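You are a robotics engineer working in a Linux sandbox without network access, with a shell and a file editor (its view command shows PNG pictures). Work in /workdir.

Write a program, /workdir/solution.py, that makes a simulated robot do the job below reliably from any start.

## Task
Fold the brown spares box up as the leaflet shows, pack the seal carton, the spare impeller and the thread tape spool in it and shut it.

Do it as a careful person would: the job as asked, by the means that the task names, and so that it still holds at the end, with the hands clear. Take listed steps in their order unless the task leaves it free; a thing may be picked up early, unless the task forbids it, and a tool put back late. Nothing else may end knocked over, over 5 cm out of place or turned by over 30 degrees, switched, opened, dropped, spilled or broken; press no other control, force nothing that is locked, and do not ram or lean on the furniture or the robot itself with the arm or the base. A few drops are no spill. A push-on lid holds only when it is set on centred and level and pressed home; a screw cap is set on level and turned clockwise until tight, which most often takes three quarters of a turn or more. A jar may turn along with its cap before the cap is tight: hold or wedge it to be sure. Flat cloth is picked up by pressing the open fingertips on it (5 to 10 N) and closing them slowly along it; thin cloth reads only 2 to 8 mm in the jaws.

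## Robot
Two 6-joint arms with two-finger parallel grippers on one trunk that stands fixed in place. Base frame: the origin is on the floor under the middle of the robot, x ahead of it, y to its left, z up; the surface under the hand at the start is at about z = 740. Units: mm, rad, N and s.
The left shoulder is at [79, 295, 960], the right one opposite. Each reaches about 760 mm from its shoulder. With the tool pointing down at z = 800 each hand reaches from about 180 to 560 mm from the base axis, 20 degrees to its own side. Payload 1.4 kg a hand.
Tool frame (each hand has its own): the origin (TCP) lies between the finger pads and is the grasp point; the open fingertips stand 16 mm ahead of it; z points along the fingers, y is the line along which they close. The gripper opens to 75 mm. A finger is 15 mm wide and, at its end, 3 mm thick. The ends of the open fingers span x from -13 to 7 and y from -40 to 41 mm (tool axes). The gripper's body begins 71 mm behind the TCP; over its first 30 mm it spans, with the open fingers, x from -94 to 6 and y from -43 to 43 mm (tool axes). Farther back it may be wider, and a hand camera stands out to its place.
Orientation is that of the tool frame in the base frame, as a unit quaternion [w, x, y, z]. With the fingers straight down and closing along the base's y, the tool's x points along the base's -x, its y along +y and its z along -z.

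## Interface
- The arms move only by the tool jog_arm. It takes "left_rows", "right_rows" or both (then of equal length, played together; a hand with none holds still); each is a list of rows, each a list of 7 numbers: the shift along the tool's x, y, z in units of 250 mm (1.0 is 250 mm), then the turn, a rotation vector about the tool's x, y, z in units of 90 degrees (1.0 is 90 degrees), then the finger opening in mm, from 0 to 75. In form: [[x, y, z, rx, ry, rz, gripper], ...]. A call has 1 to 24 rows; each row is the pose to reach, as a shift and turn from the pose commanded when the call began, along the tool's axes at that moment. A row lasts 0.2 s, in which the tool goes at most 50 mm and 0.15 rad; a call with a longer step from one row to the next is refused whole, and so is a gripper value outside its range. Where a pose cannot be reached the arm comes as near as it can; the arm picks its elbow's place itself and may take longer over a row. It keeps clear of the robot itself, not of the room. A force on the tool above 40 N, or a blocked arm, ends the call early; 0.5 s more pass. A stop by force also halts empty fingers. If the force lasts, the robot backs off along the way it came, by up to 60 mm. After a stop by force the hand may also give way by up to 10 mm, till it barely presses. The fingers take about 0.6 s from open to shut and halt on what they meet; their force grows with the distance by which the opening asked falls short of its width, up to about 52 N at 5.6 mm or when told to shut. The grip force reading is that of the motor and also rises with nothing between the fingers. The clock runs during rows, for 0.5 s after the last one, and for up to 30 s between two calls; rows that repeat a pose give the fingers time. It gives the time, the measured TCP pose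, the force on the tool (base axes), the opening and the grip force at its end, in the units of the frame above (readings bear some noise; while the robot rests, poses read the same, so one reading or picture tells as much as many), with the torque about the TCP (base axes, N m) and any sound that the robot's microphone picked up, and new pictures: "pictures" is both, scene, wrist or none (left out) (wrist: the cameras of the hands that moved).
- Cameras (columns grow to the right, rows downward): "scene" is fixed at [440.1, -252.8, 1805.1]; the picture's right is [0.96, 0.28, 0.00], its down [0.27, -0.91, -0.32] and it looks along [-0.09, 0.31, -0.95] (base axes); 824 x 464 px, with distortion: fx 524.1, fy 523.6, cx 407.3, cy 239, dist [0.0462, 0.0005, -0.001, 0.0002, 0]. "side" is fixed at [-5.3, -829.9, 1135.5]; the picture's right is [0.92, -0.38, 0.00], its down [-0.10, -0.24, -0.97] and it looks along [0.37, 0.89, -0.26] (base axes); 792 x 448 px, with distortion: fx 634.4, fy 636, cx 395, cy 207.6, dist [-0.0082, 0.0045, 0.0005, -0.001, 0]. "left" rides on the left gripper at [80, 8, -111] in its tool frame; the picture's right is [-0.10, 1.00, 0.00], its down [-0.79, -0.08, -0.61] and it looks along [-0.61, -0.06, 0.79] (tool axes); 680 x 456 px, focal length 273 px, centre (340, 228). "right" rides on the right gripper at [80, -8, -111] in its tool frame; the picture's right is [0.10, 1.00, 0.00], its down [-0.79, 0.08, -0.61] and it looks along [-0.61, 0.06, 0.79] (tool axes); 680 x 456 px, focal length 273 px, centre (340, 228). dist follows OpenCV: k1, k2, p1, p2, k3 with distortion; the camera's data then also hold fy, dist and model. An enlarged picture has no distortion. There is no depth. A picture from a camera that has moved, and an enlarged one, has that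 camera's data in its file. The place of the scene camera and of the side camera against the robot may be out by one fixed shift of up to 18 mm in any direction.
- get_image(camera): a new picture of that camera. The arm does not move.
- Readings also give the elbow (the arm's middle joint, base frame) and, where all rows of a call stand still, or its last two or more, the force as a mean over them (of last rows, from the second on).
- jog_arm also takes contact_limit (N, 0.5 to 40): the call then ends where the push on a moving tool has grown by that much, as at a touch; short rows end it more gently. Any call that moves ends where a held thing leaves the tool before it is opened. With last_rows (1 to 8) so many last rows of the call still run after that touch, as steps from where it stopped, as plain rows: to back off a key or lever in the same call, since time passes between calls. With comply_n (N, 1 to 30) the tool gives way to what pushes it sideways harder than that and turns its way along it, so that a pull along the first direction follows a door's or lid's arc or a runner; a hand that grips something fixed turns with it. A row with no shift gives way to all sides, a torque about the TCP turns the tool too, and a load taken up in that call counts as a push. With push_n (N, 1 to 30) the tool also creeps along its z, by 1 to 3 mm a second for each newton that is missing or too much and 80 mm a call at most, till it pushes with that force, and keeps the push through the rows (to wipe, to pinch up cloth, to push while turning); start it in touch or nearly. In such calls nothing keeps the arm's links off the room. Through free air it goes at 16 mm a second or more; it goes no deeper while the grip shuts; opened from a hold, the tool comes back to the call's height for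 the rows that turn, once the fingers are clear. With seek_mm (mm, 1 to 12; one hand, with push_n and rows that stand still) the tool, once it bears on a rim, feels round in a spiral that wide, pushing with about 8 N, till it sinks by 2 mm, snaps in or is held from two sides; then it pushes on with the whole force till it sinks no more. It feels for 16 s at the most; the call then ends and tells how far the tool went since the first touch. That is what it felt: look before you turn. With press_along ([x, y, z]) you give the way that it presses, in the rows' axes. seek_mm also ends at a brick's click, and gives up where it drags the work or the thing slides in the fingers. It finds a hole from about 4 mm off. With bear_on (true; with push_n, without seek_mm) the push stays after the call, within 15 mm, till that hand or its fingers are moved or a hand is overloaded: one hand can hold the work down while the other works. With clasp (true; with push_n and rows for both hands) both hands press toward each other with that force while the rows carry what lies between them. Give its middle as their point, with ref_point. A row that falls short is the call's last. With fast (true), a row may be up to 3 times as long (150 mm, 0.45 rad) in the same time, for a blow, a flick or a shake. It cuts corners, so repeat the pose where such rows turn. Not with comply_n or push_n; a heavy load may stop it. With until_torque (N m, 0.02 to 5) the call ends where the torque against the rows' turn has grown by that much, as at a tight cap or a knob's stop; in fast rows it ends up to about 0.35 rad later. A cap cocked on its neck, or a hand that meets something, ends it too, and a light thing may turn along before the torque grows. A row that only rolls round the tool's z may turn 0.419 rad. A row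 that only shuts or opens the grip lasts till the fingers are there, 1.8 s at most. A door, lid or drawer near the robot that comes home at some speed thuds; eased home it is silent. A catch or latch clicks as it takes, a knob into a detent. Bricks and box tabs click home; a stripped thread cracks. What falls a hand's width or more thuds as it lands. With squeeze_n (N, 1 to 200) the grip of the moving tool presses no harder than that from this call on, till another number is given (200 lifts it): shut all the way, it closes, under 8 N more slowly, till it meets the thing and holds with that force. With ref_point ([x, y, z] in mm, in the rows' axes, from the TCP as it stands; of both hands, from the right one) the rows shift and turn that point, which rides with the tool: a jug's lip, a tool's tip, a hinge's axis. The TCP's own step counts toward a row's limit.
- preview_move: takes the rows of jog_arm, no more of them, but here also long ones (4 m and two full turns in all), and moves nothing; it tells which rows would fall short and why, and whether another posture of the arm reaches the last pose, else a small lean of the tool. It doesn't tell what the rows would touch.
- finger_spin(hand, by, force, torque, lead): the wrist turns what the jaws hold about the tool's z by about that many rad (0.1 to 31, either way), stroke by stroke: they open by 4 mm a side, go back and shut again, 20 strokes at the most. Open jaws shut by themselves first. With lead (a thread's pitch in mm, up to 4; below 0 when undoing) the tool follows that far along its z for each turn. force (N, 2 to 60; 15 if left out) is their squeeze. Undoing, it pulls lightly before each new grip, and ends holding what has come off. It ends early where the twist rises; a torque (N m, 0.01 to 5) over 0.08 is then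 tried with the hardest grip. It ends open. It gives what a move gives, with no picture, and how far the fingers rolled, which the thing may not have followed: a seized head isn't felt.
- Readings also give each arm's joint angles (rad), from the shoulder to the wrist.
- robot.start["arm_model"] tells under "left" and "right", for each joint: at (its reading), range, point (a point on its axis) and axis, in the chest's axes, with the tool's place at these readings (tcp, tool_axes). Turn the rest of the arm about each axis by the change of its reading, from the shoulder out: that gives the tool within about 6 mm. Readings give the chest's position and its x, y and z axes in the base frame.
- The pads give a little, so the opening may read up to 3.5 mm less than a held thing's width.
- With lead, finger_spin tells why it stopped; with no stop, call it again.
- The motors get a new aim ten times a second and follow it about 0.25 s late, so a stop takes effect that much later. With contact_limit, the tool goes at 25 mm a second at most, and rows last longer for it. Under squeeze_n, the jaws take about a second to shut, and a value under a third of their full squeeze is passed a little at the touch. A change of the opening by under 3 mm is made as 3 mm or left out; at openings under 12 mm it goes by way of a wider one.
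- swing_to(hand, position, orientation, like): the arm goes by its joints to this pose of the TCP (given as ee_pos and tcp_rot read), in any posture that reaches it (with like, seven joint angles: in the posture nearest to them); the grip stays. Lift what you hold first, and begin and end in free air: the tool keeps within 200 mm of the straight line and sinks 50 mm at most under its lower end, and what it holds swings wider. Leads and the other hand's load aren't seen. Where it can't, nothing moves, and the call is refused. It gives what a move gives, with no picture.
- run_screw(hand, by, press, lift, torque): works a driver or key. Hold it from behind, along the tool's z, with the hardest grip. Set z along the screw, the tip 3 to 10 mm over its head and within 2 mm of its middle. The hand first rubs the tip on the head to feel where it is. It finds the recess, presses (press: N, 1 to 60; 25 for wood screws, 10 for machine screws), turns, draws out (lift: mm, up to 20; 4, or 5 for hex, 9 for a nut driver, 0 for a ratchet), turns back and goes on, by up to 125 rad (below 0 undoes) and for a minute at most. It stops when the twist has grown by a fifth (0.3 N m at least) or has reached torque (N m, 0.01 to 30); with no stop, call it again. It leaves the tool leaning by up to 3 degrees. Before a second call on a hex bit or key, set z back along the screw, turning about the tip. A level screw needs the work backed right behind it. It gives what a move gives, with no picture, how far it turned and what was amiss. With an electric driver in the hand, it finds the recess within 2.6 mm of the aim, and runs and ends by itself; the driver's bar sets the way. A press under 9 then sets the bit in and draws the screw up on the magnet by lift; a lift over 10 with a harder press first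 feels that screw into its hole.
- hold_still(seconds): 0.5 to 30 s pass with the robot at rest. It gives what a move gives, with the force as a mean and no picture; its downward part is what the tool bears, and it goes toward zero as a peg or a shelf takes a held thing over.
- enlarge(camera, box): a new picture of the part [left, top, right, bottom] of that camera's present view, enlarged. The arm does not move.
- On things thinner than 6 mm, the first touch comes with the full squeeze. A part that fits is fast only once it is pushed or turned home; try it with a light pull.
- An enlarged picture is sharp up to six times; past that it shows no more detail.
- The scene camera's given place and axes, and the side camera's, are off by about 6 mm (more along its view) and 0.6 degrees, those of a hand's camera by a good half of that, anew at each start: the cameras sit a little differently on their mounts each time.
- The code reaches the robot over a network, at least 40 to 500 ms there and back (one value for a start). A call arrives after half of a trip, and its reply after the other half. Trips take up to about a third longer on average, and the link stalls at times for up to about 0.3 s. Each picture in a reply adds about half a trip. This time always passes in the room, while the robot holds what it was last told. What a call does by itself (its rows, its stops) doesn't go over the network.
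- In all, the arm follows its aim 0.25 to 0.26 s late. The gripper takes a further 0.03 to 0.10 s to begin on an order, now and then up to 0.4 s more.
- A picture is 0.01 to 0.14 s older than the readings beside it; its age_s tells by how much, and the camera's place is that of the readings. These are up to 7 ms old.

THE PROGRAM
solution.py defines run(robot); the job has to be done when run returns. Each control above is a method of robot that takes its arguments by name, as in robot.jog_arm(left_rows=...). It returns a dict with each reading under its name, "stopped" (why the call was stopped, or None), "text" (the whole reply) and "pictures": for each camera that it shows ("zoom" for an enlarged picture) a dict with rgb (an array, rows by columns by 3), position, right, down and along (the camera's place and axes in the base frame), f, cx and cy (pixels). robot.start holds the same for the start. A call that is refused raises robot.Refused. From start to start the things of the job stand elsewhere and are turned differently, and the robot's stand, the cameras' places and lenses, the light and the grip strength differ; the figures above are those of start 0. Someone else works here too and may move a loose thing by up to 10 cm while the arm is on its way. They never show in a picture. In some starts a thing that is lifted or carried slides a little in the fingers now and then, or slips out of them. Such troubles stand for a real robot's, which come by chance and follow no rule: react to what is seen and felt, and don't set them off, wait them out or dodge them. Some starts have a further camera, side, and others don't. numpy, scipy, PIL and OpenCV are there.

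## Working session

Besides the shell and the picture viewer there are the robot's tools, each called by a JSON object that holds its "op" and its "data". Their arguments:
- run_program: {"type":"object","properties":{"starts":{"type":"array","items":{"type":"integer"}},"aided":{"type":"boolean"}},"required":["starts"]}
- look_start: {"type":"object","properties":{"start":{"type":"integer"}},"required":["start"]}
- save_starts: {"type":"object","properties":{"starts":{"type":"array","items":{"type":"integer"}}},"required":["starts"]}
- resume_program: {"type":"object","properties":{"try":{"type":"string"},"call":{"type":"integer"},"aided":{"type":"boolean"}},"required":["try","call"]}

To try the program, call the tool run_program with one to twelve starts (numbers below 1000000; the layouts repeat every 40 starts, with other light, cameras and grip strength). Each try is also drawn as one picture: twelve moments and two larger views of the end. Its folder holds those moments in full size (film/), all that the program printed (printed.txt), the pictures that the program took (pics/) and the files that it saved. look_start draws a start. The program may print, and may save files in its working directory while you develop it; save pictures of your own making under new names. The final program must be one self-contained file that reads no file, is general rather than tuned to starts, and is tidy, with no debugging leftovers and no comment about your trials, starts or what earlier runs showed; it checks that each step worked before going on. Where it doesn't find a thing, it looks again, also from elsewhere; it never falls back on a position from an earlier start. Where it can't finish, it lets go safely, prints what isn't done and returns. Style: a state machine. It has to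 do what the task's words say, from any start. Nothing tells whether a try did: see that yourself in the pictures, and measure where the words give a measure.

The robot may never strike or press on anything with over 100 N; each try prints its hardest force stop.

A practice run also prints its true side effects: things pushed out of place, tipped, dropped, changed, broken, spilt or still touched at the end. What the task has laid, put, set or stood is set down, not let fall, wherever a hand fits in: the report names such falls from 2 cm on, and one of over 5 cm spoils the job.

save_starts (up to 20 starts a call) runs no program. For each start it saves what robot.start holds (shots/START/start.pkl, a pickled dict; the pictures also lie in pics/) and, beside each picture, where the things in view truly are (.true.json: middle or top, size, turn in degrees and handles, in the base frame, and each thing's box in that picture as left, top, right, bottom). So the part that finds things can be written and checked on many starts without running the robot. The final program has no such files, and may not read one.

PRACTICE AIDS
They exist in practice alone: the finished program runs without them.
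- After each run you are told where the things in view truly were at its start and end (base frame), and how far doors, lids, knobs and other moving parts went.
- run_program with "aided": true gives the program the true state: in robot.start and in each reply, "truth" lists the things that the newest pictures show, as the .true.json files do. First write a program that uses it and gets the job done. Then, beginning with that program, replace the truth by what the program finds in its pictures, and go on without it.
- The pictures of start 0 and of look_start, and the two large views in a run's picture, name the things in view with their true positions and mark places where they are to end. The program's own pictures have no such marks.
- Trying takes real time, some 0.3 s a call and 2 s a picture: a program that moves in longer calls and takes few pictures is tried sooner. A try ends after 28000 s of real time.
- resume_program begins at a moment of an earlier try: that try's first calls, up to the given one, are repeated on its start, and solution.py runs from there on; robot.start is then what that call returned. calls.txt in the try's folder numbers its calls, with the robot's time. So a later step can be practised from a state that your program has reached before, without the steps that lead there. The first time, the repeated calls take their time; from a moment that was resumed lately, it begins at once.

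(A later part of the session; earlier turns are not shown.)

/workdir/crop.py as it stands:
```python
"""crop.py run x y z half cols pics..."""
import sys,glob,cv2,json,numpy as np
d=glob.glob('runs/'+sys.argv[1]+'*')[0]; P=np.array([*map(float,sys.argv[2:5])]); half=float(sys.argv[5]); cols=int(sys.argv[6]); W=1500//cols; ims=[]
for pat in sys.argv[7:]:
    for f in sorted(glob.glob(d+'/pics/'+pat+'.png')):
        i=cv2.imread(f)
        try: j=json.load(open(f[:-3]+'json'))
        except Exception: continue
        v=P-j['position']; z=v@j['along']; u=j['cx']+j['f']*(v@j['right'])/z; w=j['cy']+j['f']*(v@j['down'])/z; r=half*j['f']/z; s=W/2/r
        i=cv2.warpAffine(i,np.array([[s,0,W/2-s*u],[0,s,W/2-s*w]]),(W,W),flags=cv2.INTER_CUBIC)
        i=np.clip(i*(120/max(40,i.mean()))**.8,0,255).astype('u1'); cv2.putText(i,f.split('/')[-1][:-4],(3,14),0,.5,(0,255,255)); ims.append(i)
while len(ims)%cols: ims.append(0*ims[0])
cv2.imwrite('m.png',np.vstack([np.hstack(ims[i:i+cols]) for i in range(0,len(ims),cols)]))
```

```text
truly, at the end (base frame, mm): brown spares box middle [371.0, 41.0, 741.0], turned -8.0 degrees; seal carton middle [316.0, 37.0, 755.0], turned -97.0 degrees; brown spares box inside top [371.0, 42.0, 743.0], turned -8.0 degrees; spare impeller middle [367.0, 65.0, 754.0], turned -30.0 degrees; brown spares box left back ear middle [323.0, 111.0, 769.0], turned to 89.5 degrees (shut 90.0, open 0.0); brown spares box back wall middle [380.0, 108.0, 769.0], turned to 87.8 degrees (shut 90.0, open 0.0); brown spares box left lid wing middle [290.0, 56.0, 774.0], turned to 88.9 degrees (shut 90.0, open 0.0); brown spares box right back ear middle [436.0, 96.0, 769.0], turned to 89.5 degrees (shut 90.0, open 0.0); brown spares box left side middle [285.0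, 52.0, 769.0], turned to 89.7 degrees (shut 90.0, open 0.0)
truly, parts that move: brown spares box left back ear turns from 90 (shut) to 0 (open) degrees: 0 at the start, -23.8 to 147.6 on the way, 89.5 at the end; brown spares box left lid wing turns from 90 (shut) to 0 (open) degrees: 0 at the start, 0 to 150.4 on the way, 88.9 at the end; brown spares box left side turns from 90 (shut) to 0 (open) degrees: -0 at the start, -0 to 146.5 on the way, 89.7 at the end; brown spares box back wall turns from 90 (shut) to 0 (open) degrees: -0 at the start, -1.3 to 90.4 on the way, 87.8 at the end; brown spares box lid turns from 90 (shut) to 0 (open) degrees: -0 at the start, -2.9 to 93.9 on the way, 93.9 at the end; brown spares box left front ear turns from 90 (shut) to 0 (open) degrees: -0 at the start, -23.6 to 147.7 on the way, 89.6 at the end; brown spares box lid flap turns from 90 (shut) to 0 (open) degrees: -0 at the start, -0 to 121.7 on the way, 85.9 at the end; brown spares box front wall turns from 90 (shut) to 0 (open) degrees: -0 at the start, -2.1 to 90.4 on the way, 89.6 at the end
The box is folded, packed and shut.

start 350: the program ran to its end; ended at 1826 s after 724 calls; force stops 0; side effects: none; picture: runs/124_start350/film.png
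truly, at the start (base frame, mm): brown spares box middle [515.0, 197.0, 741.0], turned -156.0 degrees; seal carton middle [398.0, -28.0, 752.0], turned 117.0 degrees; brown spares box inside top [516.0, 196.0, 743.0], turned -156.0 degrees; spare impeller middle [440.0, -151.0, 751.0], turned -142.0 degrees; thread tape spool middle [747.0, -69.0, 749.0], turned 166.0 degrees; brown spares box right front ear middle [374.0, 236.0, 741.0], turned to -0.0 degrees (shut 90.0, open 0.0); brown spares box right side middle [411.0, 151.0, 741.0], turned to -0.0 degrees (shut 90.0, open 0.0); brown spares box right lid wing middle [497.0, -14.0, 741.0], turned to 0.0 degrees (shut 90.0, open 0.0); brown spares box right back ear middle [449.0, 67.0, 741.0], turned to 0.0 degrees (shut 90.0, open 0.0); brown spares box front wall middle [477.0, 284.0, 741.0], turned to -0.0 degrees (shut 90.0, open 0.0); brown spares box wall top middle [465.0, 312.0, 741.0], turned to -0.0 degrees (shut 90.0, open 0.0); brown spares box inner wall middle [452.0, 340.0, 741.0], turned to -0.0 degrees (shut 90.0, open 0.0); brown spares box back wall middle [554.0, 111.0, 741.0], turned to -0.0 degrees (shut 90.0, open 0.0); brown spares box lid middle [590.0, 30.0, 741.0], turned to -0.0 degrees (shut 90.0, open 0.0); brown spares box lid flap middle [624.0, -47.0, 741.0], turned to -0.0 degrees (shut 90.0, open 0.0); brown spares box left front ear middle [582.0, 328.0, 741.0], turned to -0.0 degrees (shut 90.0, open 0.0)
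truly, at the end (base frame, mm): brown spares box middle [447.0, 35.0, 741.0], turned -157.0 degrees; seal carton middle [496.0, 63.0, 755.0], turned 112.0 degrees; brown spares box inside top [448.0, 34.0, 743.0], turned -157.0 degrees; spare impeller middle [461.0, 19.0, 754.0], turned 137.0 degrees; thread tape spool middle [405.0, 28.0, 752.0], turned 97.0 degrees; brown spares box wall top middle [422.0, 94.0, 797.0], turned to 79.5 degrees (shut 90.0, open 0.0); brown spares box front wall middle [421.0, 97.0, 769.0], turned to 89.6 degrees (shut 90.0, open 0.0); brown spares box right front ear middle [370.0, 71.0, 769.0], turned to 89.6 degrees (shut 90.0, open 0.0); brown spares box inner wall middle [424.0, 90.0, 771.0], turned to 99.7 degrees (shut 90.0, open 0.0); brown spares box left front ear middle [475.0, 116.0, 769.0], turned to 89.6 degrees (shut 90.0, open 0.0); brown spares box lid flap middle [426.0, 86.0, 768.0], turned to 85.1 degrees (shut 90.0, open 0.0)
truly, parts that move: brown spares box right front ear turns from 90 (shut) to 0 (open) degrees: -0 at the start, -24.6 to 148 on the way, 89.6 at the end; brown spares box right side turns from 90 (shut) to 0 (open) degrees: -0 at the start, -0 to 146.8 on the way, 89.7 at the end; brown spares box right lid wing turns from 90 (shut) to 0 (open) degrees: 0 at the start, 0 to 149.5 on the way, 88.4 at the end; brown spares box right back ear turns from 90 (shut) to 0 (open) degrees: 0 at the start, -24.8 to 148.2 on the way, 89.5 at the end; brown spares box front wall turns from 90 (shut) to 0 (open) degrees: -0 at the start, -0.9 to 90.5 on the way, 89.6 at the end; brown spares box wall top turns from 90 (shut) to 0 (open) degrees: -0 at the start, -1.3 to 97.4 on the way, 79.5 at the end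; brown spares box inner wall turns from 90 (shut) to 0 (open) degrees: -0 at the start, -0.1 to 109.9 on the way, 99.7 at the end; brown spares box back wall turns from 90 (shut) to 0 (open) degrees: -0 at the start, -0.9 to 90.4 on the way, 87.8 at the end
While rolling the front wall over the ears: a move was stopped: stopped in row 4 (right hand): the arm was blocked (hand on something outside); the commanded pose is now the measured one.
The box is folded, packed and shut.

start 365: the program ran to its end; ended at 1478 s after 594 calls; force stops 0; side effects: none; picture: runs/124_start365/film.png
truly, at the start (base frame, mm): brown spares box middle [397.0, -76.0, 741.0], turned -30.0 degrees; seal carton middle [563.0, -234.0, 752.0], turned -163.0 degrees; brown spares box inside top [398.0, -75.0, 743.0], turned -30.0 degrees; spare impeller middle [564.0, -323.0, 751.0], turned 50.0 degrees; thread tape spool middle [379.0, -316.0, 749.0], turned -14.0 degrees; brown spares box left side middle [298.0, -19.0, 741.0], turned to -0.0 degrees (shut 90.0, open 0.0); brown spares box left back ear middle [345.0, 61.0, 741.0], turned to 0.0 degrees (shut 90.0, open 0.0); brown spares box left front ear middle [252.0, -99.0, 741.0], turned to -0.0 degrees (shut 90.0, open 0.0); brown spares box back wall middle [444.0, 6.0, 741.0], turned to -0.0 degrees (shut 90.0, open 0.0); brown spares box left lid wing middle [402.0, 136.0, 741.0], turned to 0.0 degrees (shut 90.0, open 0.0); brown spares box front wall middle [350.0, -158.0, 741.0], turned to -0.0 degrees (shut 90.0, open 0.0); brown spares box inner wall middle [320.0, -211.0, 741.0], turned to -0.0 degrees (shut 90.0, open 0.0); brown spares box wall top middle [335.0, -184.0, 741.0],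 turned to -0.0 degrees (shut 90.0, open 0.0); brown spares box lid middle [489.0, 83.0, 741.0], turned to -0.0 degrees (shut 90.0, open 0.0); brown spares box right front ear middle [450.0, -213.0, 741.0], turned to -0.0 degrees (shut 90.0, open 0.0); brown spares box right side middle [496.0, -133.0, 741.0], turned to -0.0 degrees (shut 90.0, open 0.0)
truly, at the end (base frame, mm): brown spares box middle [410.0, -1.0, 741.0], turned -165.0 degrees; seal carton middle [457.0, 26.0, 755.0], turned -74.0 degrees; brown spares box inside top [410.0, -3.0, 743.0], turned -165.0 degrees; spare impeller middle [423.0, -24.0, 754.0], turned -114.0 degrees; thread tape spool middle [365.0, 0.0, 752.0], turned 123.0 degrees
truly, parts that move: brown spares box left side turns from 90 (shut) to 0 (open) degrees: -0 at the start, -0 to 148.1 on the way, 88.8 at the end; brown spares box left back ear turns from 90 (shut) to 0 (open) degrees: 0 at the start, -27.8 to 147.9 on the way, 90 at the end; brown spares box left front ear turns from 90 (shut) to 0 (open) degrees: -0 at the start, -27.8 to 147.8 on the way, 89.6 at the end; brown spares box back wall turns from 90 (shut) to 0 (open) degrees: -0 at the start, -4 to 90.5 on the way, 87.8 at the end; brown spares box left lid wing turns from 90 (shut) to 0 (open) degrees: 0 at the start, 0 to 149.4 on the way, 88.8 at the end; brown spares box front wall turns from 90 (shut) to 0 (open) degrees: -0 at the start, -0.5 to 90.4 on the way, 89.6 at the end; brown spares box inner wall turns from 90 (shut) to 0 (open) degrees: -0 at the start, -0.2 to 109.4 on the way, 99.3 at the end; brown spares box wall top turns from 90 (shut) to 0 (open) degrees: -0 at the start, -1.3 to 96.8 on the way, 79.8 at the end
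The box is folded, packed and shut.

start 366: the program ran to its end; ended at 1740 s after 618 calls; force stops 0; side effects: none; picture: runs/124_start366/film.png
truly, at the start (base frame, mm): brown spares box middle [446.0, 248.0, 741.0], turned 149.0 degrees; seal carton middle [429.0, -142.0, 752.0], turned 148.0 degrees; brown spares box inside top [445.0, 246.0, 743.0], turned 149.0 degrees; spare impeller middle [524.0, -93.0, 751.0], turned -35.0 degrees; thread tape spool middle [310.0, -111.0, 749.0], turned -91.0 degrees; brown spares box right lid wing middle [261.0, 142.0, 741.0], turned to 0.0 degrees (shut 90.0, open 0.0); brown spares box right back ear middle [300.0, 228.0, 741.0], turned to 0.0 degrees (shut 90.0, open 0.0); brown spares box lid middle [350.0, 91.0, 741.0], turned to -0.0 degrees (shut 90.0, open 0.0); brown spares box back wall middle [397.0, 167.0, 741.0], turned to -0.0 degrees (shut 90.0, open 0.0); brown spares box lid flap middle [306.0, 19.0, 741.0], turned to -0.0 degrees (shut 90.0, open 0.0); brown spares box right side middle [348.0, 307.0, 741.0], turned to -0.0 degrees (shut 90.0, open 0.0); brown spares box left lid wing middle [436.0, 36.0, 741.0], turned to 0.0 degrees (shut 90.0, open 0.0); brown spares box left back ear middle [495.0, 110.0, 741.0], turned to 0.0 degrees (shut 90.0, open 0.0); brown spares box right front ear middle [397.0, 386.0, 741.0], turned to -0.0 degrees (shut 90.0, open 0.0); brown spares box left side middle [543.0, 189.0, 741.0], turned to -0.0 degrees (shut 90.0, open 0.0); brown spares box front wall middle [495.0, 328.0, 741.0], turned to -0.0 degrees (shut 90.0, open 0.0)
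truly, at the end (base frame, mm): brown spares box middle [461.0, 286.0, 741.0], turned 25.0 degrees; seal carton middle [418.0, 255.0, 755.0], turned 114.0 degrees; brown spares box inside top [461.0, 288.0, 743.0], turned 25.0 degrees; spare impeller middle [450.0, 303.0, 754.0], turned -10.0 degrees; brown spares box left back ear middle [383.0, 319.0, 769.0], turned to 89.5 degrees (shut 90.0, open 0.0); brown spares box back wall middle [432.0, 347.0, 769.0], turned to 87.8 degrees (shut 90.0, open 0.0); brown spares box left lid wing middle [385.0, 255.0, 773.0], turned to 88.5 degrees (shut 90.0, open 0.0); brown spares box left side middle [383.0, 249.0, 769.0], turned to 89.7 degrees (shut 90.0, open 0.0); brown spares box lid middle [458.0, 293.0, 794.0], turned to 94.6 degrees (shut 90.0, open 0.0); brown spares box right back ear middle [486.0, 368.0, 769.0], turned to 89.5 degrees (shut 90.0, open 0.0); brown spares box right lid wing middle [534.0, 326.0, 773.0], turned to 88.6 degrees (shut 90.0, open 0.0); brown spares box wall top middle [489.0, 229.0, 797.0], turned to 80.5 degrees (shut 90.0, open 0.0); brown spares box left front ear middle [437.0, 205.0, 769.0], turned to 89.6 degrees (shut 90.0, open 0.0); brown spares box right side middle [540.0, 324.0, 769.0], turned to 89.7 degrees (shut 90.0, open 0.0); brown spares box lid flap middle [485.0, 237.0, 768.0], turned to 85.2 degrees (shut 90.0, open 0.0); brown spares box inner wall middle [487.0, 232.0, 770.0], turned to 98.6 degrees (shut 90.0, open 0.0)
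truly, parts that move: brown spares box right lid wing turns from 90 (shut) to 0 (open) degrees: 0 at the start, 0 to 150.3 on the way, 88.6 at the end; brown spares box right back ear turns from 90 (shut) to 0 (open) degrees: 0 at the start, -25.2 to 147.4 on the way, 89.5 at the end; brown spares box lid turns from 90 (shut) to 0 (open) degrees: -0 at the start, -3 to 94.6 on the way, 94.6 at the end; brown spares box back wall turns from 90 (shut) to 0 (open) degrees: -0 at the start, -1 to 90.4 on the way, 87.8 at the end; brown spares box lid flap turns from 90 (shut) to 0 (open) degrees: -0 at the start, -0 to 119.6 on the way, 85.2 at the end; brown spares box right side turns from 90 (shut) to 0 (open) degrees: -0 at the start, -0 to 146.9 on the way, 89.7 at the end; brown spares box left lid wing turns from 90 (shut) to 0 (open) degrees: 0 at the start, 0 to 148.7 on the way, 88.5 at the end; brown spares box left back ear turns from 90 (shut) to 0 (open) degrees: 0 at the start, -26.5 to 148.2 on the way, 89.5 at the end
The box is folded, packed and shut.

start 367: the program ran to its end; ended at 1517 s after 597 calls; force stops 0; side effects: none; picture: runs/124_start367/film.png
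truly, at the start (base frame, mm): brown spares box middle [479.0, 142.0, 741.0], turned -1.0 degrees; seal carton middle [356.0, -176.0, 752.0], turned -174.0 degrees; brown spares box inside top [479.0, 144.0, 743.0], turned -1.0 degrees; spare impeller middle [417.0, -258.0, 751.0], turned 35.0 degrees; thread tape spool middle [559.0, -146.0, 749.0], turned 149.0 degrees; brown spares box left side middle [365.0, 143.0, 741.0], turned to -0.0 degrees (shut 90.0, open 0.0); brown spares box left front ear middle [364.0, 51.0, 741.0], turned to -0.0 degrees (shut 90.0, open 0.0); brown spares box left back ear middle [366.0, 236.0, 741.0], turned to 0.0 degrees (shut 90.0, open 0.0); brown spares box front wall middle [478.0, 48.0, 741.0], turned to -0.0 degrees (shut 90.0, open 0.0); brown spares box back wall middle [480.0, 236.0, 741.0], turned to -0.0 degrees (shut 90.0, open 0.0); brown spares box wall top middle [478.0, 17.0, 741.0], turned to -0.0 degrees (shut 90.0, open 0.0); brown spares box left lid wing middle [379.0, 329.0, 741.0], turned to 0.0 degrees (shut 90.0, open 0.0); brown spares box inner wall middle [478.0, -13.0, 741.0], turned to -0.0 degrees (shut 90.0, open 0.0); brown spares box lid middle [481.0, 325.0, 741.0], turned to -0.0 degrees (shut 90.0, open 0.0); brown spares box right side middle [593.0, 141.0, 741.0], turned to -0.0 degrees (shut 90.0, open 0.0); brown spares box right front ear middle [592.0, 49.0, 741.0], turned to -0.0 degrees (shut 90.0, open 0.0)
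truly, at the end (base frame, mm): brown spares box middle [398.0, -17.0, 741.0], turned -172.0 degrees; seal carton middle [450.0, 3.0, 755.0], turned -82.0 degrees; brown spares box inside top [398.0, -19.0, 743.0], turned -172.0 degrees; spare impeller middle [411.0, -45.0, 754.0], turned -137.0 degrees; thread tape spool middle [356.0, -7.0, 752.0], turned 37.0 degrees; brown spares box right back ear middle [351.0, -89.0, 769.0], turned to 89.6 degrees (shut 90.0, open 0.0)
truly, parts that move: brown spares box left side turns from 90 (shut) to 0 (open) degrees: -0 at the start, -0 to 145.9 on the way, 88.8 at the end; brown spares box left front ear turns from 90 (shut) to 0 (open) degrees: -0 at the start, -22.1 to 148.2 on the way, 89.6 at the end; brown spares box left back ear turns from 90 (shut) to 0 (open) degrees: 0 at the start, -22.3 to 147.5 on the way, 89.6 at the end; brown spares box front wall turns from 90 (shut) to 0 (open) degrees: -0 at the start, -1.6 to 90.5 on the way, 89.5 at the end; brown spares box back wall turns from 90 (shut) to 0 (open) degrees: -0 at the start, -1.7 to 90.4 on the way, 89 at the end; brown spares box wall top turns from 90 (shut) to 0 (open) degrees: -0 at the start, -1.3 to 97.4 on the way, 82 at the end; brown spares box left lid wing turns from 90 (shut) to 0 (open) degrees: 0 at the start, 0 to 149.8 on the way, 88.5 at the end; brown spares box inner wall turns from 90 (shut) to 0 (open) degrees: -0 at the start, -0 to 100.7 on the way, 97.2 at the end
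The box is folded, packed and shut.

start 368: the program ran to its end; ended at 1590 s after 645 calls; force stops 0; side effects: none; picture: runs/124_start368/film.png
truly, at the start (base frame, mm): brown spares box middle [289.0, 144.0, 741.0], turned -2.0 degrees; seal carton middle [404.0, -82.0, 752.0], turned -87.0 degrees; brown spares box inside top [289.0, 146.0, 743.0], turned -2.0 degrees; spare impeller middle [283.0, -108.0, 751.0], turned 29.0 degrees; thread tape spool middle [533.0, -61.0, 749.0], turned 134.0 degrees; brown spares box inner wall middle [283.0, -12.0, 741.0], turned to -0.0 degrees (shut 90.0, open 0.0); brown spares box wall top middle [284.0, 19.0, 741.0], turned to -0.0 degrees (shut 90.0, open 0.0); brown spares box front wall middle [285.0, 50.0, 741.0], turned to -0.0 degrees (shut 90.0, open 0.0); brown spares box back wall middle [293.0, 238.0, 741.0], turned to -0.0 degrees (shut 90.0, open 0.0); brown spares box right side middle [403.0, 139.0, 741.0], turned to -0.0 degrees (shut 90.0, open 0.0); brown spares box right front ear middle [399.0, 46.0, 741.0], turned to -0.0 degrees (shut 90.0, open 0.0); brown spares box left side middle [175.0, 149.0, 741.0], turned to -0.0 degrees (shut 90.0, open 0.0); brown spares box right back ear middle [407.0, 231.0, 741.0], turned to 0.0 degrees (shut 90.0, open 0.0); brown spares box left front ear middle [171.0, 56.0, 741.0], turned to -0.0 degrees (shut 90.0, open 0.0); brown spares box left back ear middle [179.0, 241.0, 741.0], turned to 0.0 degrees (shut 90.0, open 0.0); brown spares box lid middle [297.0, 327.0, 741.0], turned to -0.0 degrees (shut 90.0, open 0.0)
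truly, at the end (base frame, mm): brown spares box middle [391.0, 12.0, 741.0], turned -12.0 degrees; seal carton middle [336.0, 11.0, 755.0], turned 77.0 degrees; brown spares box inside top [392.0, 13.0, 743.0], turned -12.0 degrees; spare impeller middle [393.0, 41.0, 754.0], turned 3.0 degrees; thread tape spool middle [432.0, -10.0, 752.0], turned -49.0 degrees; leaflet middle [607.0, 266.0, 873.0], turned -83.0 degrees; brown spares box left back ear middle [348.0, 86.0, 769.0], turned to 89.5 degrees (shut 90.0, open 0.0); brown spares box back wall middle [405.0, 78.0, 769.0], turned to 87.9 degrees (shut 90.0, open 0.0)
truly, parts that move: brown spares box inner wall turns from 90 (shut) to 0 (open) degrees: -0 at the start, -0.3 to 108.9 on the way, 99.4 at the end; brown spares box wall top turns from 90 (shut) to 0 (open) degrees: -0 at the start, -1.3 to 97.7 on the way, 79.7 at the end; brown spares box front wall turns from 90 (shut) to 0 (open) degrees: -0 at the start, -1.2 to 90.5 on the way, 89.6 at the end; brown spares box back wall turns from 90 (shut) to 0 (open) degrees: -0 at the start, -1.2 to 90.4 on the way, 87.9 at the end; brown spares box right side turns from 90 (shut) to 0 (open) degrees: -0 at the start, -0 to 148.7 on the way, 89.8 at the end; brown spares box right front ear turns from 90 (shut) to 0 (open) degrees: -0 at the start, -29 to 147.7 on the way, 89.6 at the end; brown spares box left side turns from 90 (shut) to 0 (open) degrees: -0 at the start, -0 to 145.7 on the way, 89.8 at the end; brown spares box right back ear turns from 90 (shut) to 0 (open) degrees: 0 at the start, -29.4 to 147.9 on the way, 89.5 at the end
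The box is folded, packed and shut.
```

```bash
cd /workdir; ls runs/124_start344 runs/124_start344/film; ls runs/124_start344/pics | wc -l; ls runs/124_start344/pics | grep png | head -150 | tr '\n' ' '; cat mm.py; cat cs.py
```

```text
runs/124_start344:
calls.txt
film
film.png
pics
printed.txt
solution.py

runs/124_start344/film:
00_0s.png
01_101s.png
02_265s.png
03_438s.png
04_664s.png
05_909s.png
06_1242s.png
07_1493s.png
08_1665s.png
09_1828s.png
10_2166s.png
11_2514s.png
314
000_left.png 000_right.png 000_scene.png 000_side.png 008_scene.png 009_right.png 012_left.png 017_right.png 021_scene.png 022_right.png 023_scene.png 026_left.png 033_left.png 034_scene.png 037_left.png 055_left.png 058_left.png 076_left.png 078_left.png 097_left.png 098_scene.png 101_left.png 1024_left.png 1026_scene.png 1034_right.png 1038_left.png 1067_left.png 1069_scene.png 106_left.png 1075_right.png 1079_left.png 107_scene.png 1105_left.png 1107_scene.png 110_left.png 1113_right.png 1117_left.png 1145_left.png 1147_scene.png 1155_right.png 1159_left.png 1185_left.png 127_left.png 129_left.png 151_left.png 152_scene.png 155_left.png 159_left.png 160_scene.png 162_left.png 175_left.png 176_scene.png 178_left.png 182_left.png 183_scene.png 187_left.png 194_right.png 202_right.png 204_scene.png 209_left.png 214_left.png 215_scene.png 220_left.png 224_right.png 233_right.png 235_scene.png 240_right.png 244_right.png 245_scene.png 248_right.png 263_right.png 264_scene.png 267_right.png 271_right.png 272_scene.png 276_right.png 281_left.png 289_left.png 291_scene.png 295_left.png 299_left.png 300_scene.png 304_right.png 308_left.png 316_left.png 318_scene.png 322_left.png 326_left.png 327_scene.png 331_right.png 335_left.png 346_left.png 348_left.png 366_left.png 368_left.png 384_scene.png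 386_left.png 390_right.png 391_scene.png 396_right.png 400_left.png 429_left.png 431_scene.png 439_right.png 443_left.png 472_left.png 474_scene.png 482_right.png 486_left.png 515_left.png 517_scene.png 525_right.png 529_left.png 559_left.png 561_scene.png 569_right.png 573_left.png 604_left.png 606_scene.png 614_right.png 618_left.png 647_left.png 649_scene.png 657_right.png 661_left.png 690_left.png 692_scene.png 700_right.png 704_left.png 733_left.png 735_scene.png 743_right.png 747_left.png 775_left.png 778_scene.png 786_right.png 790_left.png 816_left.png 818_scene.png 824_right.png 828_left.png 856_left.png 858_scene.png 864_right.png 868_left.png 896_left.png 898_scene.png 904_right.png 908_left.png 937_left.png import sys,glob,cv2,numpy as np
d=glob.glob('runs/'+sys.argv[1])[0]; ims=[]
for n in sys.argv[2:]:
    f=glob.glob(f'{d}/pics/{n}_*.png')[0]; i=cv2.resize(cv2.imread(f),(510,342),interpolation=cv2.INTER_AREA); cv2.putText(i,f.split('/')[-1][:-4],(3,14),0,.5,(0,255,255)); ims.append(i)
while len(ims)%3: ims.append(0*ims[0])
cv2.imwrite('m.png',np.vstack([np.hstack(ims[i:i+3]) for i in range(0,len(ims),3)]))
"""cs.py run x y z half cols pics... : like crop.py but also for fixed cameras (uses 000_*.json)"""
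import sys,glob,cv2,json,numpy as np
d=glob.glob('runs/'+sys.argv[1]+'*')[0]; P=np.array([*map(float,sys.argv[2:5])]); half=float(sys.argv[5]); cols=int(sys.argv[6]); W=1500//cols; ims=[]
for pat in sys.argv[7:]:
    for f in sorted(glob.glob(d+'/pics/'+pat+'.png')):
        i=cv2.imread(f)
        try: j=json.load(open(f[:-3]+'json'))
        except Exception: j=json.load(open(d+'/pics/000_'+f.split('_')[-1][:-3]+'json'))
        v=P-j['position']; z=v@j['along']; u=j['cx']+j['f']*(v@j['right'])/z; w=j['cy']+j['f']*(v@j['down'])/z; r=half*j['f']/z; s=W/2/r
        i=cv2.warpAffine(i,np.array([[s,0,W/2-s*u],[0,s,W/2-s*w]]),(W,W),flags=cv2.INTER_CUBIC)
        i=np.clip(i*(120/max(40,i.mean()))**.8,0,255).astype('u1'); cv2.putText(i,f.split('/')[-1][:-4],(3,14),0,.5,(0,255,255)); ims.append(i)
while len(ims)%cols: ims.append(0*ims[0])
cv2.imwrite('m.png',np.vstack([np.hstack(ims[i:i+cols]) for i in range(0,len(ims),cols)]))
```

View /workdir/runs/124_start344/film.png

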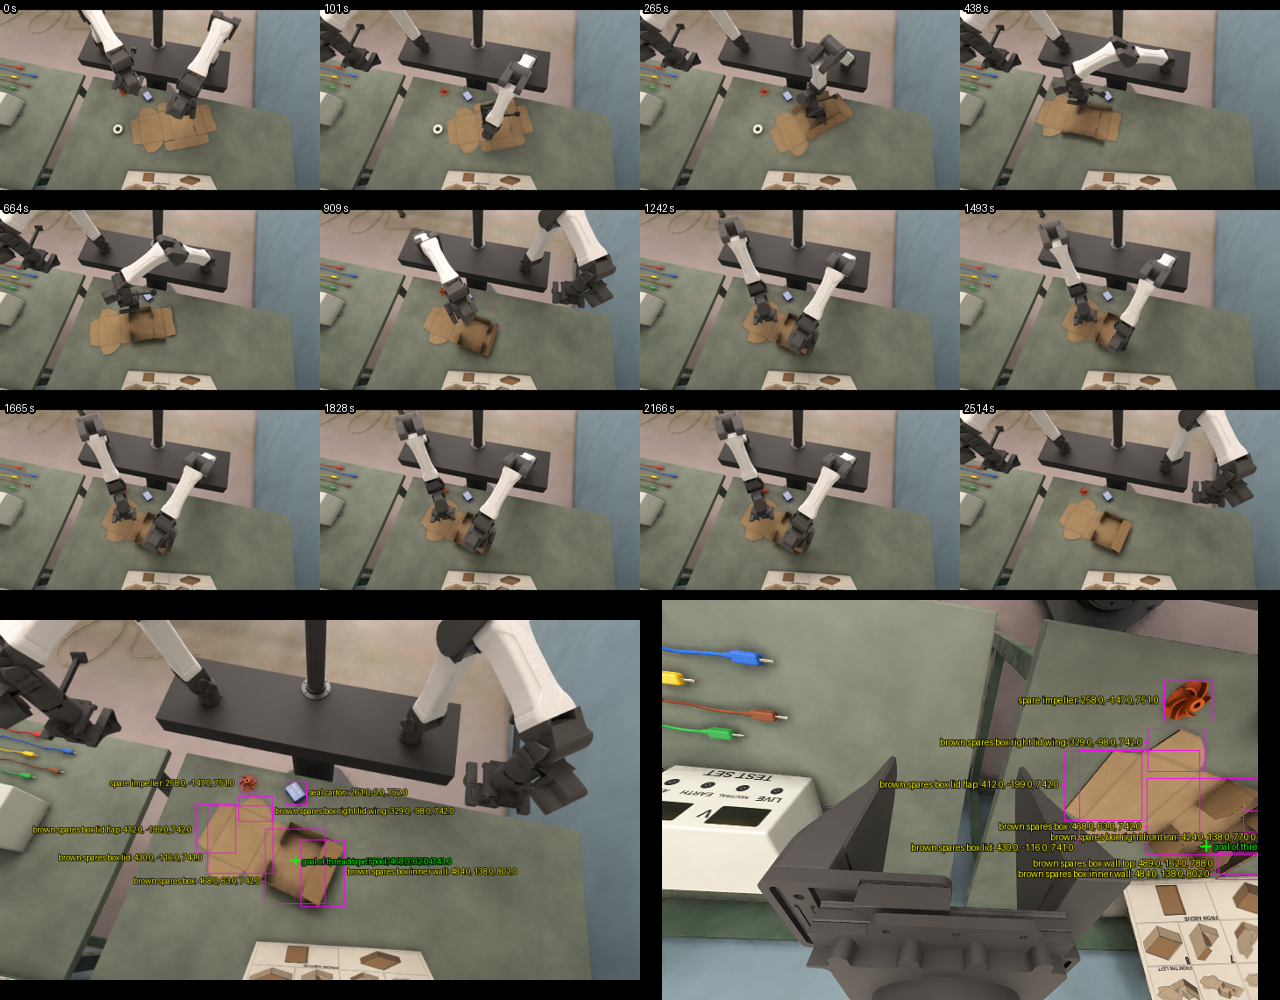

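```bash
cd /workdir && python mm.py 124_start344 098 107 152 155 159 160 162 175 176 178 182 183
```

```text
(no output)
```

View /workdir/m.png

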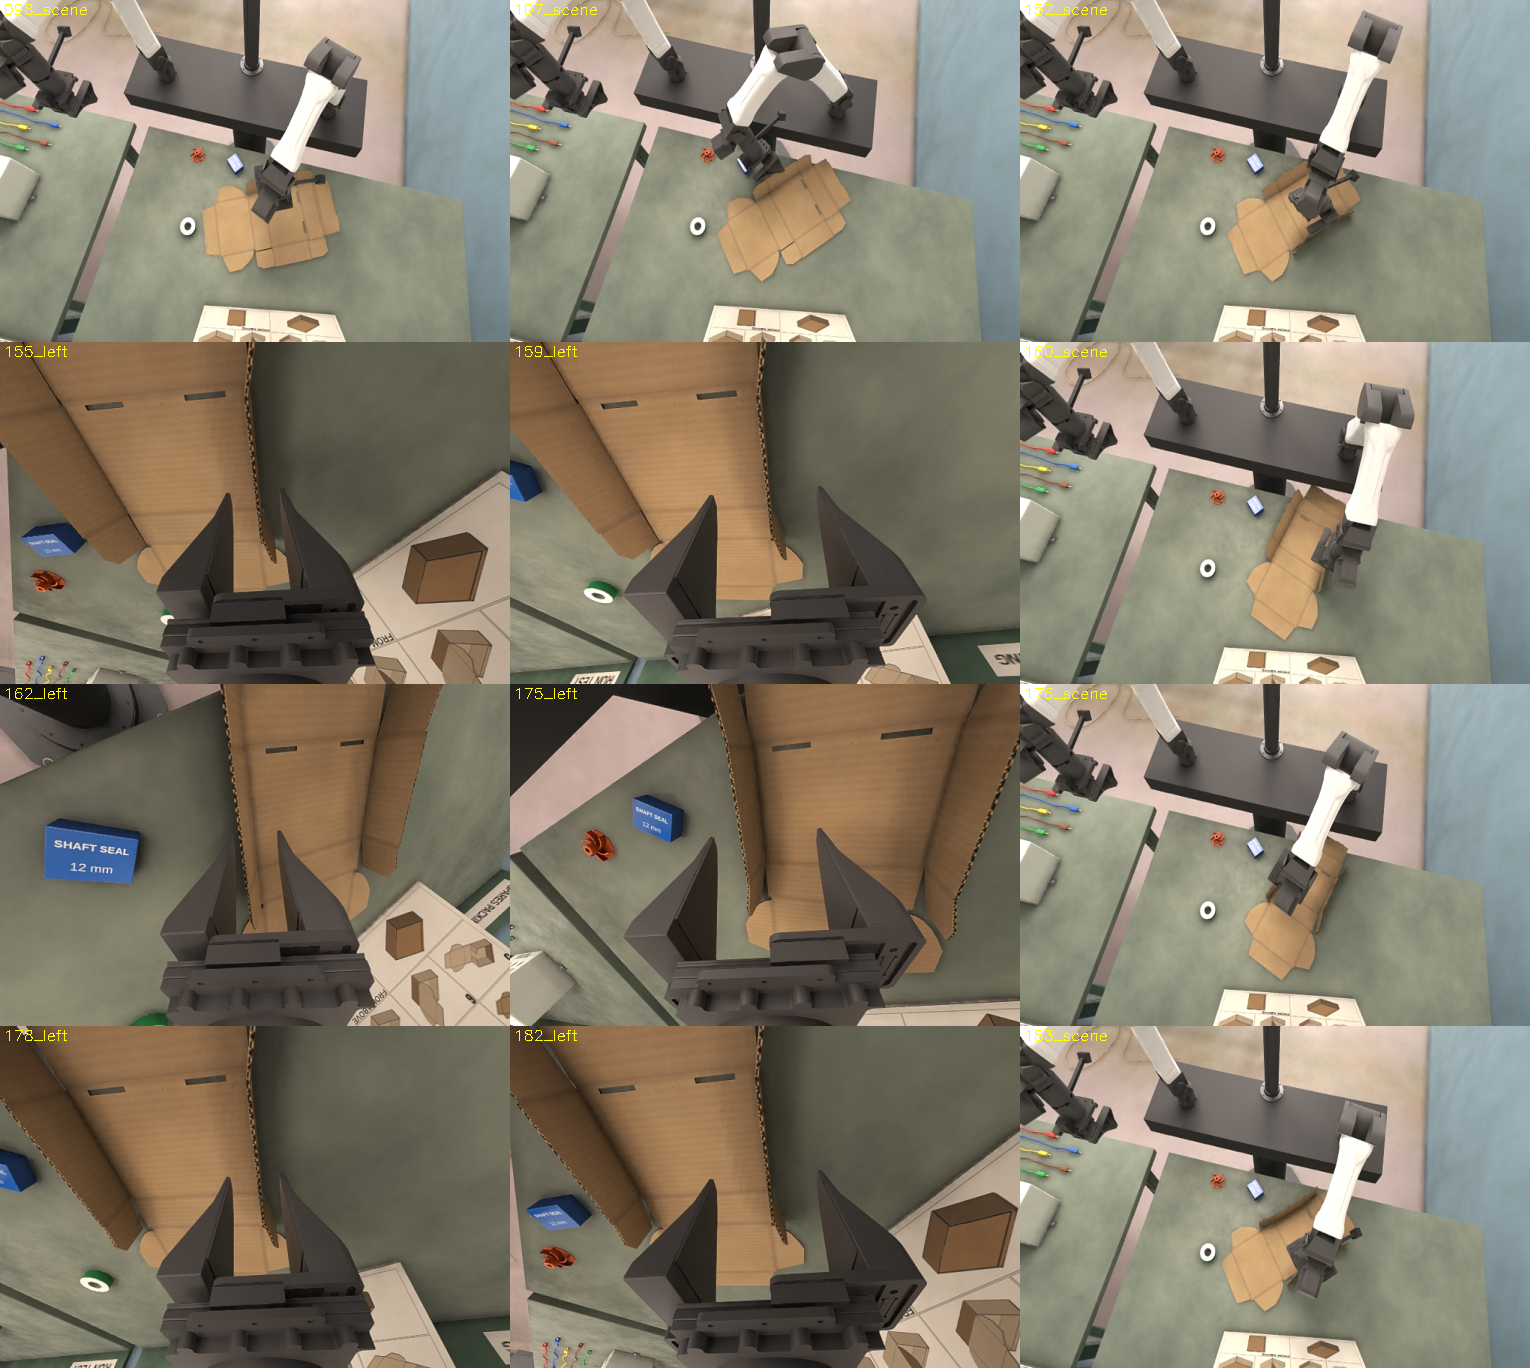

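```bash
cd /workdir && python mm.py 124_start344 194 202 204 209 214 215 && sed -n 176,212p runs/124_start344/calls.txt | tr '\n' ';'
```

```text
176 424.9 s jog_arm;177 426.3 s jog_arm;178 426.4 s get_image;179 429.7 s jog_arm;180 434.9 s jog_arm;181 438.1 s jog_arm;182 438.1 s get_image;183 438.4 s get_image;184 444.2 s jog_arm;185 446.0 s jog_arm;186 451.5 s jog_arm;187 452.9 s jog_arm;188 452.9 s get_image;189 454.7 s jog_arm;190 455.9 s jog_arm;191 460.6 s jog_arm;192 460.6 s get_image;193 465.4 s jog_arm;194 470.9 s jog_arm;195 472.7 s jog_arm;196 485.3 s hold_still;197 488.4 s jog_arm;198 491.2 s jog_arm;199 491.3 s get_image;200 493.1 s jog_arm;201 493.1 s get_image;202 499.9 s jog_arm;203 501.2 s jog_arm;204 506.9 s jog_arm;205 510.2 s jog_arm;206 510.3 s get_image;207 513.4 s jog_arm;208 514.4 s jog_arm;209 517.7 s jog_arm;210 517.7 s get_image;211 518.0 s get_image;212 523.7 s jog_arm;
```

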